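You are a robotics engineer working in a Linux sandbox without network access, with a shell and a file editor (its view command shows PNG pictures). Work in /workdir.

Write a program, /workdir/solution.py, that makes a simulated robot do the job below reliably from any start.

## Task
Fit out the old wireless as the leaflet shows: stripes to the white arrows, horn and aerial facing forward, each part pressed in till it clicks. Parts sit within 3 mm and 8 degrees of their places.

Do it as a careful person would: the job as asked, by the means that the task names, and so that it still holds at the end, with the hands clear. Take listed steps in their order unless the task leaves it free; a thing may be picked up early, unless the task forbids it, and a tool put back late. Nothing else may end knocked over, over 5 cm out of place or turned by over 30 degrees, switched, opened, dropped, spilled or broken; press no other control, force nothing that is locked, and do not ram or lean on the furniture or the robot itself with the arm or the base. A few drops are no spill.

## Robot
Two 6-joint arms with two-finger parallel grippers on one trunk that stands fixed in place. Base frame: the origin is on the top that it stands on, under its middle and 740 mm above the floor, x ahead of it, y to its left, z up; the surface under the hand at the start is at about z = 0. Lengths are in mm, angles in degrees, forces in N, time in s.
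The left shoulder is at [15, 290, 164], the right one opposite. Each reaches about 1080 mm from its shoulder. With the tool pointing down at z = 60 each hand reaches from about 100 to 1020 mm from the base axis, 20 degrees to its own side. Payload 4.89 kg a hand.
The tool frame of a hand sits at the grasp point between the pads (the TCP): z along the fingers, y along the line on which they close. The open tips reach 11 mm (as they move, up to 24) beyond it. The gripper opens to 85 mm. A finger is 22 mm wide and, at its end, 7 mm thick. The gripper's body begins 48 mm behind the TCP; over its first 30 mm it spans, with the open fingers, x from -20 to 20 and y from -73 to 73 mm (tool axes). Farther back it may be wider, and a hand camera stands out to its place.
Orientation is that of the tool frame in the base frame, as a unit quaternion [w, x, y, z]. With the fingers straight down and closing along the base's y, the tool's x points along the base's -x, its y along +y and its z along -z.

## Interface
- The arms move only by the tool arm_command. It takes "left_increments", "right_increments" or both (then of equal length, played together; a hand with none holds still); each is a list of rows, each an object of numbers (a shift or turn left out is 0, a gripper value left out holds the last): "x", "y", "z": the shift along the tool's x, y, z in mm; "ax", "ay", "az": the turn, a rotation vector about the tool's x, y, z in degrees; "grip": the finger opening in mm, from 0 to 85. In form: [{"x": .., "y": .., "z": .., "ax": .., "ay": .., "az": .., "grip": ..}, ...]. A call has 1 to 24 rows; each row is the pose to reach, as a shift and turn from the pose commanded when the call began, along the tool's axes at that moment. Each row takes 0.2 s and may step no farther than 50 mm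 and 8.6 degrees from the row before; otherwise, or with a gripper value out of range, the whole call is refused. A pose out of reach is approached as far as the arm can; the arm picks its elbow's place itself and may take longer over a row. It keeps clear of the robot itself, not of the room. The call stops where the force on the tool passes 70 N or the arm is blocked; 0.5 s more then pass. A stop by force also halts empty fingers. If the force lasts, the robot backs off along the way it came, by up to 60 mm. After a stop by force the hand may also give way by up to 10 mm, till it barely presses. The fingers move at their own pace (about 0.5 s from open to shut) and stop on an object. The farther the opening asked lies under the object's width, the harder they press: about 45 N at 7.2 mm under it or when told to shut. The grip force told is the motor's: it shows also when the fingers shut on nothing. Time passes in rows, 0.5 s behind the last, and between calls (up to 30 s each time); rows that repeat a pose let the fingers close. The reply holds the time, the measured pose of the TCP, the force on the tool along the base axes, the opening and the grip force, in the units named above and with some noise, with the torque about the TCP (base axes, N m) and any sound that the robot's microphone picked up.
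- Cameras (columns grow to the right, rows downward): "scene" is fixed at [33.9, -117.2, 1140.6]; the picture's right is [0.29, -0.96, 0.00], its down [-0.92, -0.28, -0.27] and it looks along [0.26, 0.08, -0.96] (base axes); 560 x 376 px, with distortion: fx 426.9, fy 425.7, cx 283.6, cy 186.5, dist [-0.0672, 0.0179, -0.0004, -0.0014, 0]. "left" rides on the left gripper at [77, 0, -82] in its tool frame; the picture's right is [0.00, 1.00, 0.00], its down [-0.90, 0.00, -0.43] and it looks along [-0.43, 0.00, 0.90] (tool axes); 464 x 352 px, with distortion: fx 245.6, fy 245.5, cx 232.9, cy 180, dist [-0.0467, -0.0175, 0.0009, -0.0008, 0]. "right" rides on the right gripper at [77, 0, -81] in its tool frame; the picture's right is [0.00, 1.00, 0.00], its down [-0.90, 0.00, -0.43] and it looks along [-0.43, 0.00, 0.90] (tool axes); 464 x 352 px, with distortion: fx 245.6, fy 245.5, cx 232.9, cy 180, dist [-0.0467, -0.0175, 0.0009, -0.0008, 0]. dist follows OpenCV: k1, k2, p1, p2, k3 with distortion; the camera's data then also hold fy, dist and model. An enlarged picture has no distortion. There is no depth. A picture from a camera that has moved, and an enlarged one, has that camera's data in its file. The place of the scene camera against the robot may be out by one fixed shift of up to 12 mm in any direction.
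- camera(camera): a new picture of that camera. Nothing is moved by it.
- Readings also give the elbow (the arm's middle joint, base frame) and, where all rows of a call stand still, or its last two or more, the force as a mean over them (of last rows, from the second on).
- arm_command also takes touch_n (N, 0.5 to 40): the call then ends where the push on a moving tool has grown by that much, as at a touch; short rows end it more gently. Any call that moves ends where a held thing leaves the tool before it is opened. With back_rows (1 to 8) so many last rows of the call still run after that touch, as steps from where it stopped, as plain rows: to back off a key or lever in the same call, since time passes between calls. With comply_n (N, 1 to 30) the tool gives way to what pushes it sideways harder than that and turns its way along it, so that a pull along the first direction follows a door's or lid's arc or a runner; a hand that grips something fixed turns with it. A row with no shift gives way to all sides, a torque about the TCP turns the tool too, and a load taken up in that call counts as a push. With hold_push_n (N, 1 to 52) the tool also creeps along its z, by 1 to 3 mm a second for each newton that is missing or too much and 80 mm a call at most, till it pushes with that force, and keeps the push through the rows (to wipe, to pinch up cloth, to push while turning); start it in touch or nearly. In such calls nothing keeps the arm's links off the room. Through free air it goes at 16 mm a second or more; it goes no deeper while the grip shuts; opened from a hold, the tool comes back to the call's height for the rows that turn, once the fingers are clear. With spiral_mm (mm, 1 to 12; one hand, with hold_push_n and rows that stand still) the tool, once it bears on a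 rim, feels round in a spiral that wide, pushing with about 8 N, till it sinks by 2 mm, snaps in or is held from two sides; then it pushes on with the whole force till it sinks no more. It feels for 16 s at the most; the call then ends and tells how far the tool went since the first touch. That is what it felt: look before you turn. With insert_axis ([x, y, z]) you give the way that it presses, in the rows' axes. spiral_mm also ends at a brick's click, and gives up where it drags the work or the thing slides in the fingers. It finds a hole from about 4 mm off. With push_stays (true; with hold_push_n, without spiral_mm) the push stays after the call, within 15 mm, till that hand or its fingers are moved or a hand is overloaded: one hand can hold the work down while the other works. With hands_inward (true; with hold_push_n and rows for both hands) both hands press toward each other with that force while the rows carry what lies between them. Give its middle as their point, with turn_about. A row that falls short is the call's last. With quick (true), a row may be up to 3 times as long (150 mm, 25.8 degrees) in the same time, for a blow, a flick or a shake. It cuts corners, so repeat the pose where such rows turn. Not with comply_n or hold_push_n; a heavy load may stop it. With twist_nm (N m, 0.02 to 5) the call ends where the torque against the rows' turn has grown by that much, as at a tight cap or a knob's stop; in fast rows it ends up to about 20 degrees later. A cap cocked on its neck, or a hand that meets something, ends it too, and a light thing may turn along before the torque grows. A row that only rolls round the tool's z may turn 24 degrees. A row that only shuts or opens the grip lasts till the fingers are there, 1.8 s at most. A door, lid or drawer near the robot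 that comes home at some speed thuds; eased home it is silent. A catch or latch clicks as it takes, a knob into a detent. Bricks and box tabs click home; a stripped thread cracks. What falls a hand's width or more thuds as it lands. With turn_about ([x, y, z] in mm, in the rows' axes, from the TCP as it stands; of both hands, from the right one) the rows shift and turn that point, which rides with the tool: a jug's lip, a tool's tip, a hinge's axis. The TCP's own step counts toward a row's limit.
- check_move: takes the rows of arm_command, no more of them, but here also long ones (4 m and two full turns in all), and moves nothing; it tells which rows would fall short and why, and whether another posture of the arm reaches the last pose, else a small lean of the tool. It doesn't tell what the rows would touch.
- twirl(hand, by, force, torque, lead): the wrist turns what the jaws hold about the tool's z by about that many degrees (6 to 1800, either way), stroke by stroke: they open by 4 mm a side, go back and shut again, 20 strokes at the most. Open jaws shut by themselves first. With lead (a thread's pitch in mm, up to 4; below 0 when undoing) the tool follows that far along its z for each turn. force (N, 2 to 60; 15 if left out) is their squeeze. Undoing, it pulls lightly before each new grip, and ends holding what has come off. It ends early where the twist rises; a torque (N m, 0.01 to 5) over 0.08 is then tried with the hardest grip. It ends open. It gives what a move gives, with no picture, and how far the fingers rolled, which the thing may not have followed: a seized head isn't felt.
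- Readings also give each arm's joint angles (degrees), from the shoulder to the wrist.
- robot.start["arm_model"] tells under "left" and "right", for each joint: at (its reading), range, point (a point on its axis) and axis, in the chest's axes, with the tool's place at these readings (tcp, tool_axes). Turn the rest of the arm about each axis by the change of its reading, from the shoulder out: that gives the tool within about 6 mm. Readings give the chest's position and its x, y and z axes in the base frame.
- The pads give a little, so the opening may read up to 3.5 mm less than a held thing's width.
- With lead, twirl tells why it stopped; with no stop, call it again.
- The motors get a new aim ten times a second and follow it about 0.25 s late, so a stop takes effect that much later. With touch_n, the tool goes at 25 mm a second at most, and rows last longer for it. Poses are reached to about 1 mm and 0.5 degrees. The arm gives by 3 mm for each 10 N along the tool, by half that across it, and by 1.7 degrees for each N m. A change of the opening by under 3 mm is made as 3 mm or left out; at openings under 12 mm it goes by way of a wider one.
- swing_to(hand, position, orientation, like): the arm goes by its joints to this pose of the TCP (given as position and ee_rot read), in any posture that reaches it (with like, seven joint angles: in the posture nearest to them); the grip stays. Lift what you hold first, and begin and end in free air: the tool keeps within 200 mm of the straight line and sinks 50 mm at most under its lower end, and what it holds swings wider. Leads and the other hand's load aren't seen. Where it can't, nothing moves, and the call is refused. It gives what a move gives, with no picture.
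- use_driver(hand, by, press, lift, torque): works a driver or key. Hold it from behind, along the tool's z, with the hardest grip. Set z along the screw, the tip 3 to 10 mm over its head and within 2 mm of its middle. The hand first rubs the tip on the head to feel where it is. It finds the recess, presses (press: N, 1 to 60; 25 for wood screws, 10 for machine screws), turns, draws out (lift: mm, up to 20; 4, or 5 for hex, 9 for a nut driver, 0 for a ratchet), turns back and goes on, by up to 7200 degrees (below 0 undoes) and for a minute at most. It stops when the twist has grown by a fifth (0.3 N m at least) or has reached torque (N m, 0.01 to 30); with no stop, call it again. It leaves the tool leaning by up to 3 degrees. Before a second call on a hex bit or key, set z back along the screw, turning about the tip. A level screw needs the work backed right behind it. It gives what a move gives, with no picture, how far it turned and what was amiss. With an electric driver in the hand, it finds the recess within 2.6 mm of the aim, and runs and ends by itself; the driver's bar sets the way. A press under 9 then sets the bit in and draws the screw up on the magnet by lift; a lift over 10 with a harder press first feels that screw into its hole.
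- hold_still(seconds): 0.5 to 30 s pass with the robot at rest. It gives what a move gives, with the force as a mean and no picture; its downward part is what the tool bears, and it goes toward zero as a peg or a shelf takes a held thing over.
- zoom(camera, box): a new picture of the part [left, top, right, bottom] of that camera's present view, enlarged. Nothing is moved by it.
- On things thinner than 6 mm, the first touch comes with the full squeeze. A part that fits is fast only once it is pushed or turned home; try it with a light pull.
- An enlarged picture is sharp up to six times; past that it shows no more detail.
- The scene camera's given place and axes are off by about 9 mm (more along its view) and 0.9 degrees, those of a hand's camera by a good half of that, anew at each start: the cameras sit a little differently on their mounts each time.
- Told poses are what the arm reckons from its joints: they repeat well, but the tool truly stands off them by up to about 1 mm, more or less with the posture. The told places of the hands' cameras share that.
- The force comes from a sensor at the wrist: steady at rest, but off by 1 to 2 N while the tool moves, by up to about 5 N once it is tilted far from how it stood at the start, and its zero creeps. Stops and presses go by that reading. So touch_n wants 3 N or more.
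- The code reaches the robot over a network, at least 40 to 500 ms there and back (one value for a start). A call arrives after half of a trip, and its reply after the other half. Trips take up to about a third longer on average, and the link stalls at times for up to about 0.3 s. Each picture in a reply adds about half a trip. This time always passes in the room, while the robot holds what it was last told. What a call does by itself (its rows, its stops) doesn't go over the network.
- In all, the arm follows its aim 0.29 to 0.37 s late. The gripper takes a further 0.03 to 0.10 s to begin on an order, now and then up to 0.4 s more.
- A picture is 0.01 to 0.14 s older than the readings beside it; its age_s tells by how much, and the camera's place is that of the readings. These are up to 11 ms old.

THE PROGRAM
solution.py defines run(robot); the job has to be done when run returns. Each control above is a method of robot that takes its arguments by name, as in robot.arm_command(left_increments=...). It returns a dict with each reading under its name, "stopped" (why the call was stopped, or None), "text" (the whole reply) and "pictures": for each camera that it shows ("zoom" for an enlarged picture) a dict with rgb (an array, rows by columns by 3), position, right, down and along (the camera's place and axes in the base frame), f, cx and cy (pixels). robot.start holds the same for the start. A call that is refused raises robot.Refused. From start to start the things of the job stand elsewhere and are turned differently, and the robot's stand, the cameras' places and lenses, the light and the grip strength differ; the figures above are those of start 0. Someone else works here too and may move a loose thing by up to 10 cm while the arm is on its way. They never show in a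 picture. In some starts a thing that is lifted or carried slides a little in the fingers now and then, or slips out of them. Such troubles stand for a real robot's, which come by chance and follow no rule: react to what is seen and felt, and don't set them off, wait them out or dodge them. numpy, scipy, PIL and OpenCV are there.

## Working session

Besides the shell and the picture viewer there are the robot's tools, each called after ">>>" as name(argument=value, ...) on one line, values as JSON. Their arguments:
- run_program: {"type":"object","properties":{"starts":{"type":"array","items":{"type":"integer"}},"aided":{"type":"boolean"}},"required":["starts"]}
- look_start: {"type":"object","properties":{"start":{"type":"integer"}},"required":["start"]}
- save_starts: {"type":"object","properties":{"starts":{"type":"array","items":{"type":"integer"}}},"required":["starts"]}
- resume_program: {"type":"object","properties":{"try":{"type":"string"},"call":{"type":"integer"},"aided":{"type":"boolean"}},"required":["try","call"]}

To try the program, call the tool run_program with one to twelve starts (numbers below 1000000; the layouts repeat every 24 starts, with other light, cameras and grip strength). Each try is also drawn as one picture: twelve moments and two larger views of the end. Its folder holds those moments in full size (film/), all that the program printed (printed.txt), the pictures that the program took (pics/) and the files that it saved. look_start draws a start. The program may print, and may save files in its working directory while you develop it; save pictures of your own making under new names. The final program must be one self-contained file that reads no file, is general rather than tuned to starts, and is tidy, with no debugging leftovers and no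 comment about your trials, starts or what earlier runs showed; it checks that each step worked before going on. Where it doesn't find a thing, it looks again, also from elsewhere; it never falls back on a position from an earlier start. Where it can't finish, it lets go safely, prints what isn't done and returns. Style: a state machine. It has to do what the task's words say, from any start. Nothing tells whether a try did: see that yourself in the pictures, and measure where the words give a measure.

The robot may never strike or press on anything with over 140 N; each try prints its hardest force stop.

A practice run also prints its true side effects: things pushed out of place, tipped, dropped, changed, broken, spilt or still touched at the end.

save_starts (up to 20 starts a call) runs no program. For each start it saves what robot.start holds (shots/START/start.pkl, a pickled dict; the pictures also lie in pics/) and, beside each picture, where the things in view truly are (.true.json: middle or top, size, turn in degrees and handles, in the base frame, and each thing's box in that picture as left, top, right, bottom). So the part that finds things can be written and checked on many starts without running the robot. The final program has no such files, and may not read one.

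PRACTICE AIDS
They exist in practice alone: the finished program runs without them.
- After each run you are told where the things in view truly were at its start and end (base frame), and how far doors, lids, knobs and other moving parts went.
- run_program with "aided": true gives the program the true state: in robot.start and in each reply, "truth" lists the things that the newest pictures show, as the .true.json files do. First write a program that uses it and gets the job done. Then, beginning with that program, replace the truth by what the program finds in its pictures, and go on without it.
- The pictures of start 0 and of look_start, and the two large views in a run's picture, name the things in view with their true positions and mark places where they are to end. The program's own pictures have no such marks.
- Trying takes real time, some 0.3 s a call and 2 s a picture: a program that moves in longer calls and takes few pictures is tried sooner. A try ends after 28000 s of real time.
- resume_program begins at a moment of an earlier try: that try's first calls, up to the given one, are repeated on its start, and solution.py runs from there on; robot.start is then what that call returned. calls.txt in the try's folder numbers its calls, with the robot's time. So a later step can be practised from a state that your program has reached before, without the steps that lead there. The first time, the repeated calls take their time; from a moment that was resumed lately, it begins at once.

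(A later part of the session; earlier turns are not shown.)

```bash
cd /workdir && cat src/i_rig.py; cat rec.py
```

```text
# ---------------------------------------------------------------- driving the robot

DOWN = pose(np.diag([-1.0, 1.0, -1.0]))
OUTLOOKS = slant(np.r_[0, np.tile(np.arange(0, 360, 30), 4)], np.r_[0, np.repeat((18, 34, 50, 66), 12)])
ATTITUDES = np.array([turn(Z, yaw) @ DOWN @ turn(Y, pitch) for yaw in range(0, 360, 20) for pitch in (25, 0, -20, -40)])


class Setback(Exception):
    """A step did not work as it should."""


class Jam(Setback):
    """An arm cannot get to where it is needed."""


class Rig:
    """The robot's calls, in terms of poses and views."""

    def __init__(self, robot, world):
        self.robot, self.world, self.clicks = robot, world, 0
        self.hands = [Hand(name, robot.start) for name in ("left", "right")]
        self.hands[0].other, self.hands[1].other = self.hands[::-1]
        self.read(robot.start)

    def read(self, reply):
        for hand in self.hands:
            hand.read(reply)
        self.clicks += sum("snap" in line for line in reply.get("text", "").splitlines() if line.startswith("heard"))
        return reply

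    def falls_short(self, reply):
        """Whether the reply says that a row falls short; if the robot itself is in the way, it gets a wider berth."""
        self.world.reserve = min(self.world.reserve + 5 * ("would meet" in reply["text"]), 20)
        return "short by" in reply["text"]

    def command(self, hand, rows, **options):
        return self.read(self.robot.arm_command(**{hand.name + "_increments": rows}, **options))

    def wait(self, seconds=0.5):
        return self.read(self.robot.hold_still(seconds=seconds))

    def grip(self, hand, width):
        return self.command(hand, [{"grip": float(np.clip(width, 0, 85))}])

    def play(self, hand, tools, wary=False, **options):
        """Runs through these tool poses, as far as the arm can follow, and comes to rest; gives the reason for a stop, if any."""
        base = hand.tool
        for first in range(0, len(tools), 24):
            steps = inv(base) @ np.array(tools[first:first + 24])
            numbers = np.c_[steps[:, :3, 3], Rotation.from_matrix(steps[:, :3, :3]).as_rotvec(degrees=True)]
            rows = [dict(zip(("x", "y", "z", "ax", "ay", "az"), map(float, row))) for row in numbers]
            if wary and self.falls_short(self.robot.check_move(**{hand.name + "_increments": rows})):
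                break
            reply = self.command(hand, rows, **options)
            if reply["stopped"]:
                return reply["stopped"]
            if self.falls_short(reply):
                break
            base = base @ steps[-1]
        for _ in range(6):
            before = hand.tool
            if max(gap(before, base)) < 1.2:
                break
            self.wait()
            if max(gap(before, hand.tool)) < 0.4:
                break
        return None

    def glide(self, hand, goal, step=20.0, **options):
        """Moves in a straight line, by step mm a row at most."""
        far, wide = gap(hand.tool, goal)
        count = int(max(far / step, wide / min(step / 2, 7))) + 1
        return self.play(hand, [blend(hand.tool, goal, (k + 1) / count) for k in range(count)] + [goal], **options)

    def follow(self, hand, path):
        """Moves along joint-space legs, easing into each corner."""
        tools, begin = [], hand.q
        hand.trail = [*hand.trail, begin, *path][-6:]
        error = hand.tool @ inv(hand.arm.tools(begin)[0])
        for end in path:
            line = np.linspace(begin, end, 60)
            poses = error @ hand.arm.tools(line)
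            far, wide = gap(poses[1:], poses[:-1])
            effort = np.r_[0, np.cumsum(np.max([far / 36, wide / 7.5, np.abs(end - begin).max() / 59 / 9 + 0 * far], 0) + 1e-6)]
            marks = np.r_[np.linspace(0, effort[-1], int(effort[-1]) + 2)[1:]]
            marks = np.r_[marks[:-1], marks[-1] - 0.3 * marks[0], marks[-1], marks[-1]]
            tools += list(error @ hand.arm.tools(begin + np.interp(marks, effort, np.linspace(0, 1, 60))[:, None] * (end - begin)))
            begin = end
        return self.play(hand, tools, wary=True)

    def make_way(self, hand, postures):
        """Sends the other arm to rest if it holds nothing and the hand, in any of these postures, is near it or across it."""
        other, mine = hand.other, np.concatenate([hand.balls(q) for q in postures])[None]
        across = hand.arm.side * ((hand.arm.tools(postures) - other.tool) @ (0, 0, -HAND, 1))[:, 1]
        if not other.load and (ball_gap(mine, other.balls()[None])[0] < 32 or across.max() > 60):
            self.send_to_rest(other, mine)

    def send_to_rest(self, hand, keep_from, enough=60.0):
        """Brings the arm to the nearest of the resting postures that keep farthest, or far enough, from these balls; tells whether it could."""
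        rests = RESTS + (0, 0, 0, 0, 0, np.clip(hand.q[5], -120, 120))
        rests = rests[self.world.clearance(hand, rests, hand.other.balls()) > 4]
        gaps = np.array([min(ball_gap(keep_from, hand.balls(q)[None, :-len(hand.arm.column)])[0], enough) for q in rests])
        for rest in rests[np.argsort(np.abs(rests - hand.q) @ JOINT_MM - 60 * gaps)[:4]]:
            path = np.abs(rest - hand.q).max() > 3 and self.world.route(hand, rest)
            if path and self.follow(hand, path):
                self.back_off(hand)
            if np.abs(rest - hand.q).max() <= 3:
                return True
        return False

    def rest_arms(self):
        """Brings the free arms to rest; if the other one bars the way, that one first."""
        for hand in self.hands:
            if not hand.load and not self.send_to_rest(hand, hand.other.balls()[None]):
                for each in (hand.other, hand):
                    self.send_to_rest(each, each.other.balls()[None])

    def back_off(self, hand):
        self.glide(hand, shift(z=15) @ hand.tool, 6, touch_n=20)
        raise Setback("something is in the arm's way")

    def travel(self, hand, goal, then=()):
        """Brings the tool to the goal through free air; then lists the tool poses that it will go on to."""
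        q, ok = hand.arm.joints(np.array([goal, *then]))
        if not ok[0]:
            raise Setback("a pose is out of reach")
        self.make_way(hand, q)
        for attempt in range(4):
            if attempt in (1, 2) and not hand.other.load:
                ends = np.array([hand.q, q[0]])
                lifted, ok = hand.arm.joints(shift(z=130) @ hand.arm.tools(ends))
                way = np.concatenate([np.linspace(*ends, 5), lifted[ok]]) if attempt == 1 else ends
                self.send_to_rest(hand.other, np.concatenate([hand.balls(p) for p in way])[None], 300)
            there = np.less(gap(hand.tool, goal), (4, 2)).all()
            path = not there and self.world.clearance(hand, q[0], hand.other.balls())[0] > -1 and self.world.route(hand, q[0])
            if path:
                stop = self.follow(hand, path)
                self.check_load(hand)
                if stop:
                    self.back_off(hand)
            if np.less(gap(hand.tool, goal), (4, 2)).all():
                return
        if gap(hand.tool, goal)[0] > 8:
            raise Jam("there is no free way")

    def holds(self, hand, site):
        return hand.squeeze > 8 and abs(hand.width + 1 - site.width) < 6

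    def check_load(self, hand):
        if hand.load and not self.holds(hand, hand.site):
            raise Setback("it has slipped in the fingers")

    def look(self, hand, target=None, radius=0.0):
        """A picture from the hand's camera as it stands, enlarged to a ball round the target."""
        camera, box = hand.tool @ CAMERA @ hand.mount, None
        if target is not None:
            x, y, z = apply(inv(camera), target)
            half = np.clip(245.6 * radius * np.linalg.norm([x, y, z]) / max(z, 1) ** 2, 30, 176) * np.array([464 / 352, 1])
            middle = np.clip(np.array([x, y]) * 245.6 / max(z, 1) + (232, 179), half, (464, 352) - half)
            box = [float(v) for v in np.r_[middle - half, middle + half]] if half[1] < 165 else None
        reply = self.robot.zoom(camera=hand.name, box=box) if box else self.robot.camera(camera=hand.name)
        robot = np.concatenate([h.balls(ends=hand_balls(h.width) + (0, 0, 0, 1.5)) for h in self.hands] + [MAST])
        return View(reply["pictures"]["zoom" if box else hand.name], hand, robot)

    def framed(self, hand, cameras, target, radius):
        """Which camera poses have the ball round the target in the picture and clear of the fingers."""
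        local = np.einsum("nji,nj->ni", cameras[:, :3, :3], target - cameras[:, :3, 3])
        size = np.degrees(np.arcsin(np.minimum(radius / np.linalg.norm(local, axis=1), 1)))
        inside = (np.degrees(np.arctan2(np.abs(local[:, :2]), local[:, 2:])) + size[:, None] < (42, 35)).all(1)
        fingers = place_balls(inv(CAMERA)[None], hand.end_balls())[0]
        fingers = fingers[fingers[:, 2] > 35]
        apart = angle(local[:, None], fingers[:, :3]) - np.degrees(np.arcsin(fingers[:, 3] / np.linalg.norm(fingers[:, :3], axis=1)))
        return inside & (apart.min(1) > size)

    def seek_view(self, hands, target, radius, distance, worth, core=None, probes=None, blockers=()):
        """Goes to the free camera pose that is worth most for the way there, and takes a picture of the target.

        The ball of radius core has to be in the picture, and the probe points should not be hidden."""
        target, options = np.asarray(target, float), []
        probes = target[None] if probes is None else probes
        busy = np.concatenate([MAST] + [h.balls(ends=hand_balls(h.width)) if h.load else h.arm.column for h in self.hands])
        hidden = [np.any([behind_balls(busy, probes, eye)] + [shape.hides(place, probes, eye) for shape, place in blockers], 0).mean()
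                  for eye in target + OUTLOOKS * distance]
        scales = np.repeat((1, 1.25, 1.55), len(OUTLOOKS))
        cameras = np.repeat((ATTITUDES @ CAMERA)[None], len(scales), 0)
        cameras[..., :3, 3] = (target + np.tile(OUTLOOKS, (3, 1)) * distance * scales[:, None])[:, None]
        cameras, flaws = cameras.reshape(-1, 4, 4), np.repeat(3 * np.tile(hidden, 3) + 0.6 * (scales - 1), len(ATTITUDES))
        for hand in hands:
            q, ok = hand.arm.joints(cameras @ inv(CAMERA))
            ok[ok] = self.framed(hand, cameras[ok], target, core or radius)
            value = worth(cameras[ok]) - flaws[ok] - np.abs(q[ok] - hand.q) @ JOINT_MM / 3000
            options += [(v, hand, posture, camera[:3, 3]) for v, posture, camera in zip(value, q[ok], cameras[ok])]
        options.sort(key=lambda option: -option[0])
        failures = 0
        for first in range(0, min(len(options), 2400), 80):
            good = []
            for hand in hands:
                mine = [option for option in options[first:first + 80] if option[1] is hand]
                postures, others = np.reshape([option[2] for option in mine], (-1, 6)), hand.other.balls()
                now, later = (self.world.clearance(hand, postures, balls) > TRAVEL_GAP + 2 for balls in (others, others if hand.other.load else hand.other.arm.tucked))
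                for (v, _, q, eye), free, links in zip(*(compress(items, later) for items in (mine, now, np.concatenate(hand.arm.link_balls(postures), 1)))):
                    screen = np.concatenate([links, others]) if free and not hand.other.load else links
                    good.append((v - 0.4 * (not free) - 3 * behind_balls(screen, probes, eye).mean(), hand, q))
            for _, hand, q in sorted(good, key=lambda option: -option[0])[:2 if failures < 2 else 1]:
                with suppress(Setback):
                    self.travel(hand, hand.arm.tools(q)[0])
                    return self.look(hand, target, radius)
                failures += 1
            if failures > 5:
                break
        raise Jam("there is no place to look from")
import pickle as _pk, time as _tm, traceback as _tb, base64 as _b64
import builtins as _bi
_log=open('log.txt','w')
def print(*a,**k): _bi.print(*a,**k,file=_log,flush=True)
np.set_printoptions(suppress=True,precision=1,linewidth=200)
class _Rec:
    def __init__(s,robot):
        s._r=robot; s.start=robot.start; s.Refused=robot.Refused; s._f=open('calls.pkl','wb'); s.n=globals().get('RESUME_N',0) if robot.start.get('time_s',0)>1 else 0; s._put('start',{},robot.start); s.t=robot.start.get('time_s',0); s.truth=[]
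    def _put(s,name,kw,r):
        r=dict(r); r['pictures']={k:dict(v,rgb=cv2.imencode('.png',v['rgb'])[1].tobytes()) for k,v in r.get('pictures',{}).items()}
        _pk.dump((name,kw,r),s._f); s._f.flush()
    def __getattr__(s,name):
        def call(**kw):
            r=getattr(s._r,name)(**kw); s.n+=1; s.t=r.get('time_s',s.t); s._put(name,kw,r); s.truth=r.get('truth') or s.truth
            st=r.get('stopped')
            if st: print(f'     [{s.n}] stop:',st.split(':',1)[-1].split(';')[0][:110].replace('the force on the tool changed by as much as was asked','touch'),[r[h+'_wrist_force'] for h in('left','right') if h+'_increments' in kw])
            for l in r['text'].split('\n'):
                if l.startswith('heard') or 'first touch' in l or 'short by' in l: print(f'     [{s.n}]',l[:200])
            return r
        return call
_ev=open('events.pkl','wb')
def _event(name,part,views,before,after,q):
    _pk.dump(dict(name=name,n=REC.n,part=part.name,before=before,after=after,q=q,others=[(t.name,t.place) for t in FIT.world.things if t.place is not None and t is not part and t.opaque],
        views=[dict(n=v.n,place=v.place,f=v.f,centre=v.centre,robot=v.robot,hand=v.hand.name,gains=v.hand.gains) for v in views]),_ev); _ev.flush()
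def _wrap(cls,name):
    def deco(f):
        old=getattr(cls,name); setattr(cls,name,lambda s,*a,**k: f(old,s,*a,**k))
    return deco
def _d(a,b,part):
    m=shift(*part.shape.middle); d=inv(a@m)@b@m; return f"d{d[:3,3]} r{Rotation.from_matrix(d[:3,:3]).as_rotvec(degrees=True)}"
def _true(part,place):
    c=apply(place,part.shape.middle); T=[t for t in REC.truth if part.kind in t['name'] and 'board' not in t['name'] and 'centre' in t]
    if not T: return ''
    t=min(T,key=lambda t:np.linalg.norm(c-t['centre'])); return f"err{c-t['centre']} tilt {angle(place[:3,2],Z):.0f}/{t['tilt']} yaw {heading(place[:3,0]):.0f}/{t['yaw']:.0f}"
@_wrap(Rig,'look')
def _(old,s,*a,**k): v=old(s,*a,**k); v.n=REC.n; return v
@_wrap(Sight,'study')
def _(old,s,part,place,*a,**k):
    r=old(s,part,place,*a,**k); _event('study',part,s.close_views,place,*r); print(f'   [{REC.n}] study {part.name} q{r[1]:.2f} at',apply(r[0],part.shape.middle).round(),_true(part,r[0])); return r
@_wrap(Sight,'seek_stripe')
def _(old,s,part,place,views,*a,**k):
    r=old(s,part,place,views,*a,**k); _event('stripe',part,views,place,r,part.doubt); print(f'   [{REC.n}] stripe doubt {part.doubt} views {len(views)} elev {90-angle(-r[:3,1],Z):.0f}'); return r
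@_wrap(Sight,'find')
def _(old,s,part,*a,**k):
    r=old(s,part,*a,**k); print(f'   [{REC.n}] find {part.name}',part.middle.round() if r else None); return r
@_wrap(Sight,'track')
def _(old,s,hand,views,*a,**k):
    b=hand.tool@hand.hold; q=old(s,hand,views,*a,**k); p=hand.tool@hand.hold; _event('track',hand.load,views,b,p,q)
    print(f'   [{REC.n}] track {len(views)}v q{q:.2f}',f'doubt {hand.load.doubt}' if hand.load.kind=='valve' else '',_d(b,p,hand.load),_true(hand.load,p)); return q
@_wrap(Sight,'follow_set')
def _(old,s,hand):
    b=s.set.place; r=old(s,hand); d=inv(b)@s.set.place; print(f'   [{REC.n}] set',r,d[:3,3],round(heading(d[:3,0]),2)); return r
@_wrap(Fitter,'last_look')
def _(old,s,hand):
    b=s.part.place; old(s,hand); print(f'   [{REC.n}] last look',_d(b,s.part.place,s.part),_true(s.part,s.part.place))
@_wrap(Fitter,'height')
def _(old,s,hand): r=old(s,hand); print(f'   [{REC.n}] height {r:.1f} off',(inv(s.seat())@hand.tool@hand.hold)[:2,3],'w',hand.width); return r
@_wrap(Sight,'relocate_set')
def _(old,s):
    b=s.set.place; old(s); d=inv(b)@s.set.place; print(f'   [{REC.n}] relocate set',d[:3,3])
_match=match
def match(part,place,views,*a,**k):
    r=_match(part,place,views,*a,**k)
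    if part.seat is not None and a[1:2]==((3,1.5),) and 'sway' in k: _event('check',part,views,place,*r); print(f'   [{REC.n}] check q{r[1]:.2f}',_d(place,r[0],part),_true(part,place))
    return r
def _state(F):
    return dict(n=REC.n,things=[(t.place,getattr(t,'seat',None),getattr(t,'traces',None)) for t in F.world.things],hands=[(h.mount,h.gains,h.load and F.parts.index(h.load),h.load and h.load.sites.index(h.site),h.hold) for h in F.rig.hands],
        part=F.part and F.parts.index(F.part),cloth=np.packbits(F.cloths.filled),cloth_at=F.cloths.shape and F.cloths.shape.points.astype(np.int16),doubt=[p.doubt for p in F.parts])
def _more(F,S):
    if S.get('cloth_at') is not None:
        F.cloths.filled=np.unpackbits(S['cloth'])[:F.cloths.filled.size].reshape(F.cloths.filled.shape)>0; F.cloths.shape=Heap(S['cloth_at'].astype(float),5.0)
    else: F.cloths.place=None
    for p,k in zip(F.parts,S.get('doubt',[])): p.doubt=k
def run(robot):
    global REC,FIT
    REC=_Rec(robot); t0=_tm.process_time(); F=FIT=Fitter(REC); state=F.find_set; states={}
    if 'RESUME' in globals():
        S=_pk.loads(__import__('zlib').decompress(_b64.b64decode(RESUME))); F.leaflet.shape=leaflet_shape(245); state=getattr(F,S['state'])
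        for t,(p,seat,tr) in zip(F.world.things,S['things']): t.place,t.seat,t.traces=p,seat,tr
        for h,(m,g,l,si,ho) in zip(F.rig.hands,S['hands']):
            h.mount,h.gains,h.hold=m,g,ho
            if l is not None: h.load=F.parts[l]; h.site=h.load.sites[si]
        F.part=None if S['part'] is None else F.parts[S['part']]
        _more(F,S)
        if 'RESUME_HOOK' in globals(): state=RESUME_HOOK(F) or state
    try:
        while state:
            nm=state.__name__; g=F.grasp; extra=''
            if nm in('choose','decide','survey','recover','inspect','scrutinise'): states[REC.n]=dict(_state(F),state=nm); _pk.dump(states,open('states.pkl','wb'))
            if nm in('pick','carry','hand_over'):
                T=g.tool(F.part.place if nm=='pick' else g.seat); extra=f"{g.hand.name} site {F.part.sites.index(g.site)} depth {apply(g.hold,g.site.at)[2]:.0f} cost {g.cost:.1f} lean {angle(-T[:3,2],Z):.0f} open {g.opening:.0f} w {g.hand.other.width if nm=='hand_over' else g.hand.width}"
            if nm not in('choose','decide','check','inspect','align','release'): print(f"[{REC.n} {REC.t:.0f}s] {nm.upper()} {F.part.name if F.part and nm in('examine','seek') else ''}{extra}")
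            if nm=='choose' and sum(p.seat is not None for p in F.parts)>=globals().get('STOP_AFTER',99): break
            state=F.step(state)
    except Exception: print(_tb.format_exc()); _bi.print(_tb.format_exc()[-300:])
    _bi.print('MB',__import__('resource').getrusage(0).ru_maxrss//1024,'cpu',round(_tm.process_time()-t0),'sim',REC.t,'calls',REC.n,'setbacks',[p.setbacks for p in F.parts],'fitted',sum(p.seat is not None for p in F.parts))
```

```bash
cd /workdir && cat src/k_plan.py; cat ed.py; cat t22.py | head -40
```

```text
# ---------------------------------------------------------------- planning grasps

DEPTHS = (5.0, 10.0, 13.5, 16.5, 19.5)
HOVER = 12.0
STANDOFF = 55.0
RUNS = (8, 17, 27, 40, STANDOFF)
RELEASE = 5.0
HANDOVER_COST = 1.6
REGRASP_COST = 9.0


class Grasp:
    """A hand's grip on a site, with the part's pose in the tool frame.

    The hand comes or goes at this opening along way (tool frame); seat is where this grip can set the part in."""

    def __init__(self, hand, site, hold, cost=0.0, opening=None, way=-Z, seat=None):
        self.hand, self.site, self.hold, self.cost, self.way, self.seat = hand, site, hold, cost, way, seat
        self.opening = site.width + 12 if opening is None else opening

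    def tool(self, place, back=0.0):
        return place @ inv(self.hold) @ shift(*self.way * back)


def moved(tools, offsets):
    tools = tools.copy()
    tools[..., :3, 3] += offsets
    return tools


def swept(tools, ways, width, runs=RUNS):
    return np.concatenate([place_balls(moved(tools, ways * run), hand_balls(width)) for run in runs], 1)


def pinch(gaps, scale):
    """A cost that grows as a gap closes, and is endless where there is none."""
    return np.where(gaps > 0, 2.0 * np.exp(-np.maximum(gaps, 0) / scale), np.inf)


def site_grasps(part, site, up):
    """Tool poses in the part's frame at which the fingers close on the site alone, and their costs.

    Among them are those that close square to up."""
    base = frame(-site.axis, np.cross(site.axis, up + (1e-3, 2e-3, 0)), site.at) if site.round else frame(-Z, site.axis, site.at)
    rolls = np.array([turn(Z, roll) for roll in range(0, 360, 15 if site.round else 180)])
    pitches = np.array([turn(Y, pitch) for pitch in np.arange(-180, 180, 7.5)])
    tools = (base @ rolls[:, None, None] @ pitches[:, None] @ np.array([shift(z=-depth) for depth in DEPTHS])).reshape(-1, 4, 4)
    balls = place_balls(tools, hand_balls(site.width))
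    costs = site.cost + ((np.resize(DEPTHS, len(tools)) - 5) / 12) ** 3 + pinch(part.shape.gap(np.eye(4), balls[:, PAD_BALLS:]), 0.7)
    usable = np.isfinite(costs) & (part.shape.gap(np.eye(4), balls[:, :PAD_BALLS]) > -1.6)
    return tools[usable], costs[usable]


def free_ways(world, part, place, tools, width, opening, margin):
    """How the open hand best leaves the part at this place from each tool pose, and the cost of the tight spots on that way."""
    shut, wide = place_balls(tools, hand_balls(width)), place_balls(tools, hand_balls(opening))
    costs = pinch(np.minimum(world.room(shut, [part]) - 0.6, world.room(wide, [part]) - margin), 2.2)
    live = np.flatnonzero(np.isfinite(costs))
    costs[live] += 0.5 * pinch(world.room(wide[live, PAD_BALLS:], [part]) - 1.5, 4)
    ways, best = np.zeros((len(tools), 3)), np.full(len(tools), np.inf)
    for extra, way in ((0.0, -tools[live, :3, 2]), (0.05, np.tile(Z, (len(live), 1)))):
        balls = swept(tools[live], way, opening)
        cost = extra + 0.5 * pinch(world.room(balls, [part]) - margin, 2.2) + pinch(part.shape.gap(place, balls) - 0.3, 0.7)
        better = cost < best[live]
        best[live[better]], ways[live[better]] = cost[better], way[better]
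    return costs + best, ways


def arm_costs(world, hand, stations, width):
    """The cost of the arm's postures at stacks of tool poses that it passes one after the other."""
    solved = [hand.arm.joints(tools) for tools in stations]
    ok = np.all([ok & (np.abs(q - solved[0][0]).max(1, initial=0) < 45) for q, ok in solved], 0)
    costs = np.where(ok, 0.0, np.inf)
    if ok.any():
        gaps = np.min([world.arm_room(hand, q[ok], hand_balls(width)[PAD_BALLS:], hand.other.arm.tucked) for q, _ in solved], 0)
        slack = np.min([np.minimum(q[ok] - hand.arm.range[:, 0], hand.arm.range[:, 1] - q[ok]).min(1) for q, _ in solved], 0)
        costs[ok] = 0.5 * pinch(gaps - 2, 10) + 0.5 * pinch(slack - 3, 8)
    return costs


def by_cost(grasps):
    return sorted((grasp for grasp in grasps if np.isfinite(grasp.cost)), key=lambda grasp: grasp.cost)


def pick_grasps(world, hands, part, place):
    """The grasps that can take the part from this place, best first."""
    found = []
    for site in part.sites:
        grasps, costs = site_grasps(part, site, place[2, :3])
        tools = place @ grasps
        costs += (angle(-tools[:, :3, 2], Z) / 70) ** 2 + 1.2 * np.abs(tools[:, 2, 1])
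        tools, costs = tools[tools[:, 2, 2] < -0.25], costs[tools[:, 2, 2] < -0.25]
        wide, narrow = (free_ways(world, part, place, tools, site.width, min(site.width + spare, 85), 0.6) for spare in (13, 6))
        tight = narrow[0] + 0.8 < wide[0]
        costs += np.where(tight, narrow[0] + 0.8, wide[0])
        live = np.isfinite(costs)
        tools, costs, ways, spares = tools[live], costs[live], np.where(tight[:, None], narrow[1], wide[1])[live], np.where(tight, 6, 13)[live]
        costs += 0.5 * pinch(world.room(swept(tools, Z, site.width, RUNS[1::2]), [part]) - 0.6, 2.2)
        for hand in hands:
            totals = costs + arm_costs(world, hand, [tools, moved(tools, STANDOFF * ways), moved(tools, STANDOFF * Z)], site.width)
            found += [Grasp(hand, site, inv(tools[k]) @ place, totals[k], min(site.width + spares[k], 85), ways[k] @ tools[k, :3, :3])
                      for k in np.argsort(totals)[:400]]
    return by_cost(found)


def seat_grasps(world, part, seats, grasps):
    """Those of the grasps that can set the part into one of the seats, with that seat and their way out, best first."""
    found, rise = [], (part.plunge + HOVER) * Z
    for hand, site in dict.fromkeys((grasp.hand, grasp.site) for grasp in grasps if grasp.site.firm):
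        group = [grasp for grasp in grasps if grasp.hand is hand and grasp.site is site]
        local = inv(np.array([grasp.hold for grasp in group]))
        base = np.array([grasp.cost for grasp in group]) + (angle(-local[:, :3, 2], Z) / 45) ** 2 + np.abs(local[:, 2, 1]) + site.toll
        if part.kind == "valve":
            base += 0.5 * (angle((local @ CAMERA)[:, :3, 3] * (1, 1, 0), -Y) > 55)
        for seat in seats:
            k = np.argsort(base)[:min((local[:, 2, 2] < 0.05).sum(), 1500 // len(seats))]
            costs = base[k] + arm_costs(world, hand, [seat @ local[k], moved(seat @ local[k], rise)], site.width)
            k, costs = k[np.isfinite(costs)], costs[np.isfinite(costs)]
            tight, ways = free_ways(world, part, seat, seat @ local[k], site.width, site.width + RELEASE, -0.6)
            k, costs, ways = (v[np.isfinite(tight)] for v in (k, costs + tight, ways))
            tools = seat @ local[k]
            costs += 0.5 * pinch(world.room(swept(tools, rise, site.width, (-0.06, 0.35, 0.7, 1.0)), [part]) - 0.3, 2.2)
            costs += 0.3 * arm_costs(world, hand, [moved(tools, STANDOFF * ways)], site.width)
            found += [Grasp(hand, site, group[i].hold, cost, site.width + RELEASE, way @ tool[:3, :3], seat) for i, cost, way, tool in zip(k, costs, ways, tools)]
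    return by_cost(found)


def taker_grasps(world, hand, part, seats, up):
    """The grasps with which this hand could set the part in, were it handed over."""
    return seat_grasps(world, part, seats, [Grasp(hand, site, hold, cost) for site in part.sites if site.firm
                                            for tools, costs in [site_grasps(part, site, up)] for hold, cost in zip(inv(tools), costs)])


def crossings(part, giver, takers):
    """Those of the takers' grasps that can come and close while the giver holds the part, and let it go; best first."""
    found, tool = [], inv(giver.hold)[None]
    holding, leaving = place_balls(tool, hand_balls(giver.site.width)), swept(tool, -tool[:, :3, 2], giver.site.width + 9, (0, *RUNS))
    for site in part.sites if part.shape.gap(np.eye(4), leaving)[0] > -0.5 else ():
        group = [taker for taker in takers if taker.site is site and angle(taker.hold[2, :3], giver.hold[2, :3]) > 55][:500]
        tools = inv(np.reshape([taker.hold for taker in group], (-1, 4, 4)))
        k = np.flatnonzero(ball_gap(place_balls(tools, hand_balls(site.width)), holding) > 2.2)[:60]
        coming = swept(tools[k], -tools[k, :3, 2], site.width + 11, (0, *RUNS))
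        gaps = np.minimum(ball_gap(coming, holding), ball_gap(place_balls(tools[k], hand_balls(site.width)), leaving) + 1)
        costs = pinch(gaps - 2.2, 2.5) + pinch(part.shape.gap(np.eye(4), coming) - 0.5, 1.0)
        found += [Grasp(group[i].hand, site, group[i].hold, group[i].cost + cost, site.width + 11, seat=group[i].seat) for i, cost in zip(k, costs)]
    return by_cost(found)


MEETINGS = np.array([shift(x, y, z) @ frame(-slant(bearing, lean), X) @ turn(Z, roll)
                     for x, y, z in ((400, 0, 230), (400, 0, 300), (450, 90, 300), (450, -90, 300), (350, 0, 380), (470, 0, 400))
                     for lean in (10, 30, 50, 70, 90) for bearing in range(0, 360, 30) for roll in range(0, 360, 30)])


def meeting(world, part, giver, taker):
    """A place in free air at which the part can pass from one grasp to the other, or None."""
    places = MEETINGS @ giver.hold
    solved = [grasp.hand.arm.joints(grasp.tool(places, back)) for back in (0, STANDOFF + 15) for grasp in (giver, taker)]
    k = np.flatnonzero(np.all([ok & (np.abs(q - solved[i % 2][0]).max(1) < 35) for i, (q, ok) in enumerate(solved)], 0))
    slack = np.min([np.minimum(q[k] - g.hand.arm.range[:, 0], g.hand.arm.range[:, 1] - q[k]).min(1, initial=99) for (q, _), g in zip(solved, 2 * (giver, taker))], 0)
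    costs = pinch(slack, 10) + places[k, 2, 3] / 300 + (np.abs(solved[0][0][k] - giver.hand.q) @ JOINT_MM) / 2500
    order = np.argsort(costs)[:160]
    k, costs, bodies = k[order], costs[order], []
    for grasp, (q, _) in zip(2 * (giver, taker), solved):
        hand, ends = grasp.hand, np.concatenate([hand_balls(grasp.site.width + 11), place_balls(grasp.hold[None], part.balls[::4])[0]])
        costs += pinch(world.clearance(hand, q[k], hand.other.arm.tucked, ends) - TRAVEL_GAP + 4, 6)
        bodies.append((np.concatenate(hand.arm.link_balls(q[k]), 1), place_balls(hand.arm.tools(q[k]), hand_balls(85)[PAD_BALLS:])))
    for i, j in ((0, 1), (1, 0), (0, 3), (3, 0), (2, 1), (1, 2)):
        costs += 0.3 * pinch(ball_gap(bodies[i][0], np.concatenate(bodies[j], 1)) - 14, 15)
    return places[k[costs.argmin()]] if np.isfinite(costs).any() else None


def plan_pick(world, hands, part, place, seats, shunned=()):
    """The best grasp for taking the part, with the cost of all that it takes to bring it into one of the seats.

    It is set in by the same hand, or after a handover, or else after it has been laid down and taken anew."""
    picks = pick_grasps(world, hands, part, place)
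    for pick in picks:
        pick.cost += sum(1.5 for tool in shunned if np.less(gap(tool, pick.tool(place)), (12, 12)).all())
    picks, pairs = by_cost(picks), []
    if not picks or not seats:
        return next(iter(picks), None)
    best, cost = picks[0], picks[0].cost + REGRASP_COST
    for direct in seat_grasps(world, part, seats, picks)[:1]:
        best, cost = next(pick for pick in picks if pick.hold is direct.hold), direct.cost
    for hand in hands:
        mine = [pick for pick in picks if pick.hand is hand and pick.cost + HANDOVER_COST + 0.8 < cost]
        takers = taker_grasps(world, hand.other, part, seats, place[2, :3]) if mine else []
        for site in part.sites:
            for pick in [pick for pick in mine if pick.site is site][:10]:
                pairs += [(pick.cost + taker.cost + HANDOVER_COST, pick, taker) for taker in crossings(part, pick, takers)[:1]]
    for total, pick, taker in sorted(pairs, key=lambda pair: pair[0])[:8]:
        if total < cost and meeting(world, part, Grasp(pick.hand, pick.site, pick.hold), taker) is not None:
            best, cost = pick, total
    best.cost = cost
    return best


def find_hindrance(world, hands, part, loose):
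    """The loose part whose removal best frees this one, and that can itself be taken; or None."""
    options = []
    for other in loose:
        if other.shape.gap(other.place, place_balls(part.place[None], part.balls))[0] < 25:
            with world.giving_way([other], 99):
                freed = pick_grasps(world, hands, part, part.place)[:1]
            options += [(a.cost + b.cost, other) for a in freed for b in pick_grasps(world, hands, other, other.place)[:1]]
    return min(options, key=lambda option: option[0], default=(0, None))[1]


def steep_grips(part):
    """A sample of the grasps from above on the part as it lies, as the balls of the wide open hand, and their costs."""
    floor, balls, costs = apply(part.place, part.shape.corners)[:, 2].min(), [], []
    for site in part.sites:
        grasps, cost = site_grasps(part, site, part.place[2, :3])
        tools = part.place @ grasps
        wide = place_balls(tools, hand_balls(min(site.width + 16, 85)))
        k = np.flatnonzero((tools[:, 2, 2] < -0.85) & ((wide[..., 2] - wide[..., 3]).min(1) > floor + 1))
        balls.append(wide[k[::len(k) // 80 + 1]])
        costs.append(cost[k[::len(k) // 80 + 1]])
    return np.concatenate(balls), np.concatenate(costs)


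def plan_push(world, hands, part, cloths):
    """A stroke with shut fingers that brings a hemmed-in part into the open, or None.

    It gives the hand, its poses before and after, and whether it drags the part by its flat top rather than push it from behind."""
    place, middle, options = part.place, part.middle, []
    body, skin = place_balls(shift(z=2.5)[None] @ place, part.balls), apply(place, part.shape.skin_at)
    lid = skin[skin[:, 2] > skin[:, 2].max() - 2]
    flat = bool(np.linalg.eigvalsh(np.cov(lid[:, :2].T))[0] > 30)
    halo = np.array([(*(middle + 0.6 * (apply(place, site.at) - middle) + (site.width / 2 + 13) * slant(bearing, 90) + 6 * Z), 9)
                     for site in part.sites for bearing in range(0, 360, 30)])
    grips, grip_costs = steep_grips(part)

    def tightness(balls, skip):
        return pinch(world.room(balls, [*skip, cloths]) - 0.5, 2.2) + np.clip(-world.room(balls, skip) / 5, 0, 2)

    def hemming(offset):
        room = np.minimum(world.room(halo[:, None] + (*offset, 0), [part]), 6).mean()
        return (grip_costs + pinch(world.room(grips + (*offset, 0), [part]) - 0.6, 2.2)).min(initial=6) - room

    for bearing in heading(place[:3, 2]) + np.arange(0, 360, 180 if part.kind == "valve" else 30):
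        way, runs = slant(bearing, 90), np.arange(0, 85, 6.0)
        gaps = world.room(body + np.c_[runs[:, None] * way, 0 * runs][:, None], [part, cloths])
        runs = runs[np.cumprod(gaps > min(gaps[0], 0) - 2.5).astype(bool) & (runs > 10) & (np.abs(middle + runs[:, None] * way - (400, 0, 0))[:, :2] < (240, 520)).all(1)]
        strokes = [(run, hemming(run * way) + run / 60) for run in runs[::-2]]
        line = middle - np.arange(0, 2 * part.shape.reach)[:, None] * way
        rear = line[np.flatnonzero(part.shape.distance(apply(inv(place), line)) < 4).max(initial=0)]
        for drags, tip, slack in [(False, rear - 13 * way - 5 * Z, 10)] + flat * [(True, lid.mean(0), 0)]:
            tools = np.array([frame(-slant(toward, lean), way, tip) @ turn(Z, roll) @ shift(z=-tip_reach(0))
                              for toward, lean in [(0, 0), *product(bearing + np.arange(0, 360, 45), (15,) if drags else (15, 30))] for roll in range(0, 360, 90)])
            costs = tightness(swept(tools, Z, 0, (0, *RUNS)), drags * [part]) + (angle(-tools[:, :3, 2], Z) / 40) ** 2 + 0.5 * drags
            for run, cost in strokes:
                ends = moved(tools, (run + slack) * way)
                totals = cost + costs + tightness(swept(tools, way, 0, np.linspace(0, run + slack, 5)), [part])
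                for hand in hands:
                    total = totals + arm_costs(world, hand, [tools, ends, moved(tools, STANDOFF * Z)], 0)
                    options.append((total.min(), hand, tools[total.argmin()], ends[total.argmin()], drags))
    best = min(options, key=lambda option: option[0], default=(np.inf,))
    return best[1:] if np.isfinite(best[0]) else None


def plan_thumb(world, hands, part):
    """The hand and the pose at which its shut fingers touch the top of an upright part, straight over its foot."""
    line = np.arange(part.shape.high[2], 0, -1)[:, None] * Z
    top = apply(part.place, line[(part.shape.distance(line) < 0.5).argmax()])
    tools = np.array([frame(-slant(bearing, lean), X, top) @ turn(Z, roll) @ shift(z=-tip_reach(0))
                      for bearing, lean in [(0, 0), *((b, 15) for b in range(0, 360, 45))] for roll in range(0, 360, 30)])
    costs = pinch(world.room(swept(tools, Z, 0, (0, *RUNS)), [part]) - 1, 3) + angle(-tools[:, :3, 2], Z) / 15
    costs = np.array([costs + arm_costs(world, hand, [tools, moved(tools, STANDOFF * Z)], 0) for hand in hands])
    if not np.isfinite(costs).any():
        raise Setback("its top is out of reach")
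    return hands[costs.min(1).argmin()], tools[costs.min(0).argmin()]


def plan_rest(world, hand, boards):
    """A tool pose at which the hand's load lies as low as it can on a bare spot of a board or of the table between them, or None."""
    part, fingers = hand.load, hand_balls(hand.site.width + 12)
    middle, corners = apply(hand.hold, part.shape.skin_at.mean(0)), apply(hand.hold, part.shape.corners)
    downs = slant(*np.mgrid[0:360:10, 0:86:5].reshape(2, -1))
    depths = np.maximum((corners @ downs.T).max(0), (fingers[:, :3] @ downs.T + fingers[:, 3:]).max(0) + 2)
    falls = depths - downs @ middle + angle(downs, Z) / 30 + 20 * (part.kind == "knob") * (downs @ hand.hold[:3, 2])
    disc = np.array([(*(r * slant(bearing, 90) + 50 * Z), 50) for r in (0, part.shape.reach - 20) for bearing in range(0, 360, 45)])
    right, left = sorted(board.place[1, 3] for board in boards)
    spots = np.concatenate([level_grid((180, right), (601, left), 0, 30.0).reshape(-1, 3)]
                           + [apply(board.place, level_grid((-60, -90), (61, 91), 12, 30.0).reshape(-1, 3)) for board in boards])
    cramped = np.minimum(*(world.room(disc * scale + np.c_[spots, np.full(len(spots), -2)][:, None]) for scale in ((1, 1, 1, 1), (1.5, 1.5, 0.3, 0.3)))) < 0
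    yaws, load = np.array([turn(Z, yaw) for yaw in range(0, 360, 30)]), place_balls(hand.hold[None], part.balls)[0]
    for k in np.argsort(falls)[:60:3]:
        level = shift(z=depths[k] - downs[k] @ middle) @ inv(frame(-downs[k], Y, middle))
        tools = moved(np.tile(yaws @ level, (len(spots), 1, 1)), np.repeat(spots, len(yaws), 0))
        costs = 3 * np.repeat(cramped, len(yaws)) + np.linalg.norm(tools[:, :3, 3] - (420, 0, 0), axis=1) / 300
        clear = world.room(place_balls(moved(tools, 12 * Z), load)) > 9
        tools, costs = tools[clear], costs[clear] + arm_costs(world, hand, [tools[clear], moved(tools[clear], STANDOFF * Z)], hand.site.width)
        tools, costs = tools[np.argsort(costs)[:300]], np.sort(costs)[:300]
        costs += pinch(world.room(swept(tools, Z, hand.site.width + 12, (0, *RUNS[1::2]))) - 1, 2.2)
        if np.isfinite(costs).any():
            return tools[costs.argmin()]
    return None


def plan_carry(world, part, held, seats, handover_cost):
    """The best grasp for setting in a part that is held: the present one, or one of the other hand with the place to meet."""
    best, place = next(iter(seat_grasps(world, part, seats, [held])), None), None
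    if not best or best.cost > handover_cost + 1.2:
        takers = crossings(part, held, taker_grasps(world, held.hand.other, part, seats, held.hold[1, :3]))
        for taker in takers[:40:4]:
            if not best or taker.cost + handover_cost < best.cost:
                place = meeting(world, part, held, taker)
                if place is not None:
                    return taker, place
    return best, None
def sub(f,a,b,n=1):
    p='/workdir/src/'+f+'.py' if '.' not in f else '/workdir/'+f; s=open(p).read(); assert a in s,(f,a[:60]); assert n==0 or s.count(a)==n,(f,s.count(a),a[:60]); open(p,'w').write(s.replace(a,b))
def between(f,a,b,new):
    p='/workdir/src/'+f+'.py'; s=open(p).read(); i=s.index(a); j=s.index(b,i) if b else len(s); open(p,'w').write(s[:i]+new+s[j:])
from dev import *
from t13 import key
from t18 import NM,LAB
def scene(st,side=1):
    D=data(st); W=World([]); B=list_boards(); P=list_parts(); s=pickle.load(open(f'shots/{st}/start.pkl','rb'))
    H=[Hand(n,s) for n in('left','right')]; H[0].other,H[1].other=H[::-1]
    for h in H: h.read(s)
    W.things=[Thing('set',set_shape(),D['set']),Thing('leaflet',leaflet_shape(245),shift(y=[t for t in D['truth'] if t['name']=='leaflet'][0]['centre'][1]))]+B+P
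    for b in B:
        t=[t for t in D['truth'] if t['name']==b.name][0]; b.place=shift(*t['centre'][:2])@turn(Z,t['yaw'])
    for (t,vs),(T,q) in zip(D['close'],LAB[st]):
        c=[p for p in P if p.name==NM[key(t)] and p.place is None]
        if not c: continue
        p=c[0]; p.place=T; p.truth=t
        if p.kind=='valve' and angle(T[:3,2],Z)>45: p.place=frame(T[:3,2],side*np.cross(T[:3,2],Z),T[:3,3])
    return D,W,H,P
def test(a):
    st,side=a; D,W,H,P=scene(st,side); S=D['set']; o=[]; used=[]
    for p in P:
        if p.place is None: o.append('??'); continue
        seats=[S@s for s in p.seats if not any(gap(S@s,u)[0]<5 for u in used)]
        t=time.time(); b=plan_pick(W,H,p,p.place,seats); t=time.time()-t
        if b:
            T1=b.tool(p.place); pl=p.place; p.place=None; g,m=plan_carry(W,p,Grasp(b.hand,b.site,b.hold),seats)
            if g is None: o.append('LOST'); p.place=seats[0]
            else:
                T2=g.seat@inv(g.hold)
                if p.kind in('valve','horn') or p.name=='red coil' or b.cost>3.3: o.append(f"{p.name[0]}{p.kind[0]} {b.hand.name[0]}{p.sites.index(b.site)}{'' if m is None else '>'+str(p.sites.index(g.site))} c{b.cost:.1f} {angle(-T1[:3,2],Z):.0f}/{angle(-T2[:3,2],Z):.0f} {t:.0f}s")
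                p.place=g.seat
        else:
            n=len(pick_grasps(W,H,p,p.place)); o.append(f"{p.name[0]}{p.kind[0]} NONE({n})"); p.place=seats[0]
        used.append(p.place)
    return f"{st} {side:+d} "+' | '.join(o)
if __name__=='__main__':
    from multiprocessing import Pool
    t=time.time()
    for r in Pool(2).imap(test,[(int(s),d) for s in sys.argv[1:] for d in(1-2*(int(s)%2),)]): print(r,flush=True)
    print(time.time()-t)
```

```bash
cd /workdir && export OMP_NUM_THREADS=1 OPENBLAS_NUM_THREADS=1 && cp -r src src_bak6 && cat t27.py && (time timeout 500 python -u t41.py 2 | tail -30)
```

```text
# offline smoke test of the state machine with perception replaced by labels
from offline import *
import t22
def smoke(st):
    robot=Fake(st); F=Fitter(robot); D,W,H,P=t22.scene(st,-1); out=[]
    for a,b in zip(F.boards+F.parts,W.things[2:]): a.place=b.place
    F.set.place=D['set']; F.leaflet.shape,F.leaflet.place=W.things[1].shape,W.things[1].place; F.unseen.place=None
    g=F.examine.__func__.__globals__
    g['print']=lambda s:out.append('!'+s); g['cover']=lambda sh,p,v:np.zeros(len(p)); g['match']=lambda part,place,*a,**k:(place,.8); g['find_stripe']=lambda sh,place,*a,**k:(place,.9,np.ones(180)); g['settle_set']=lambda v,p,*a,**k:(p,[np.zeros((9,3))])
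    def grip(hand,w):
        site=hand.site if hand.load else F.grasp.site if F.grasp else None
        shut=site is not None and w<site.width-5 and state.__name__ in('pick','hand_over') and gap(hand.tool,F.grasp.tool(F.part.place if F.part.place is not None else F.carrier.tool@F.carrier.hold))[0]<3
        robot.r[hand.name+'_finger_force']=50 if shut else 0
        return F.rig.command(hand,[{'grip':float(site.width if shut else np.clip(w,0,85))}])
    F.rig.grip=grip
    def bear(*a,**k): F.rig.clicks+=1
    F.bear_down=bear; state=F.choose; t=time.time()
    while state:
        if state.__name__=='examine': out.append(f"\n{F.part.name}@{robot.t:.0f}/{time.time()-t:.0f}")
        elif state.__name__ in('hand_over','push','lay_down'): out.append(state.__name__)
        state=F.step(state)
    return f'== {st} sim {robot.t:.0f} calls {robot.n} cpu {time.time()-t:.0f} '+' '.join(o if '!' in ' '.join(out[i:i+4]) else '' for i,o in enumerate(out))
if __name__=='__main__':
    from multiprocessing import Pool
    for r in Pool(2).imap(smoke,list(map(int,sys.argv[1:]))): print(r,flush=True)
== 2 sim 704 calls 252 cpu 47              
horn@580/40 hand_over 
aerial@654/46 !The wireless is fitted out.
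real	0m48.541s
user	0m47.472s
sys	0m0.667s
```

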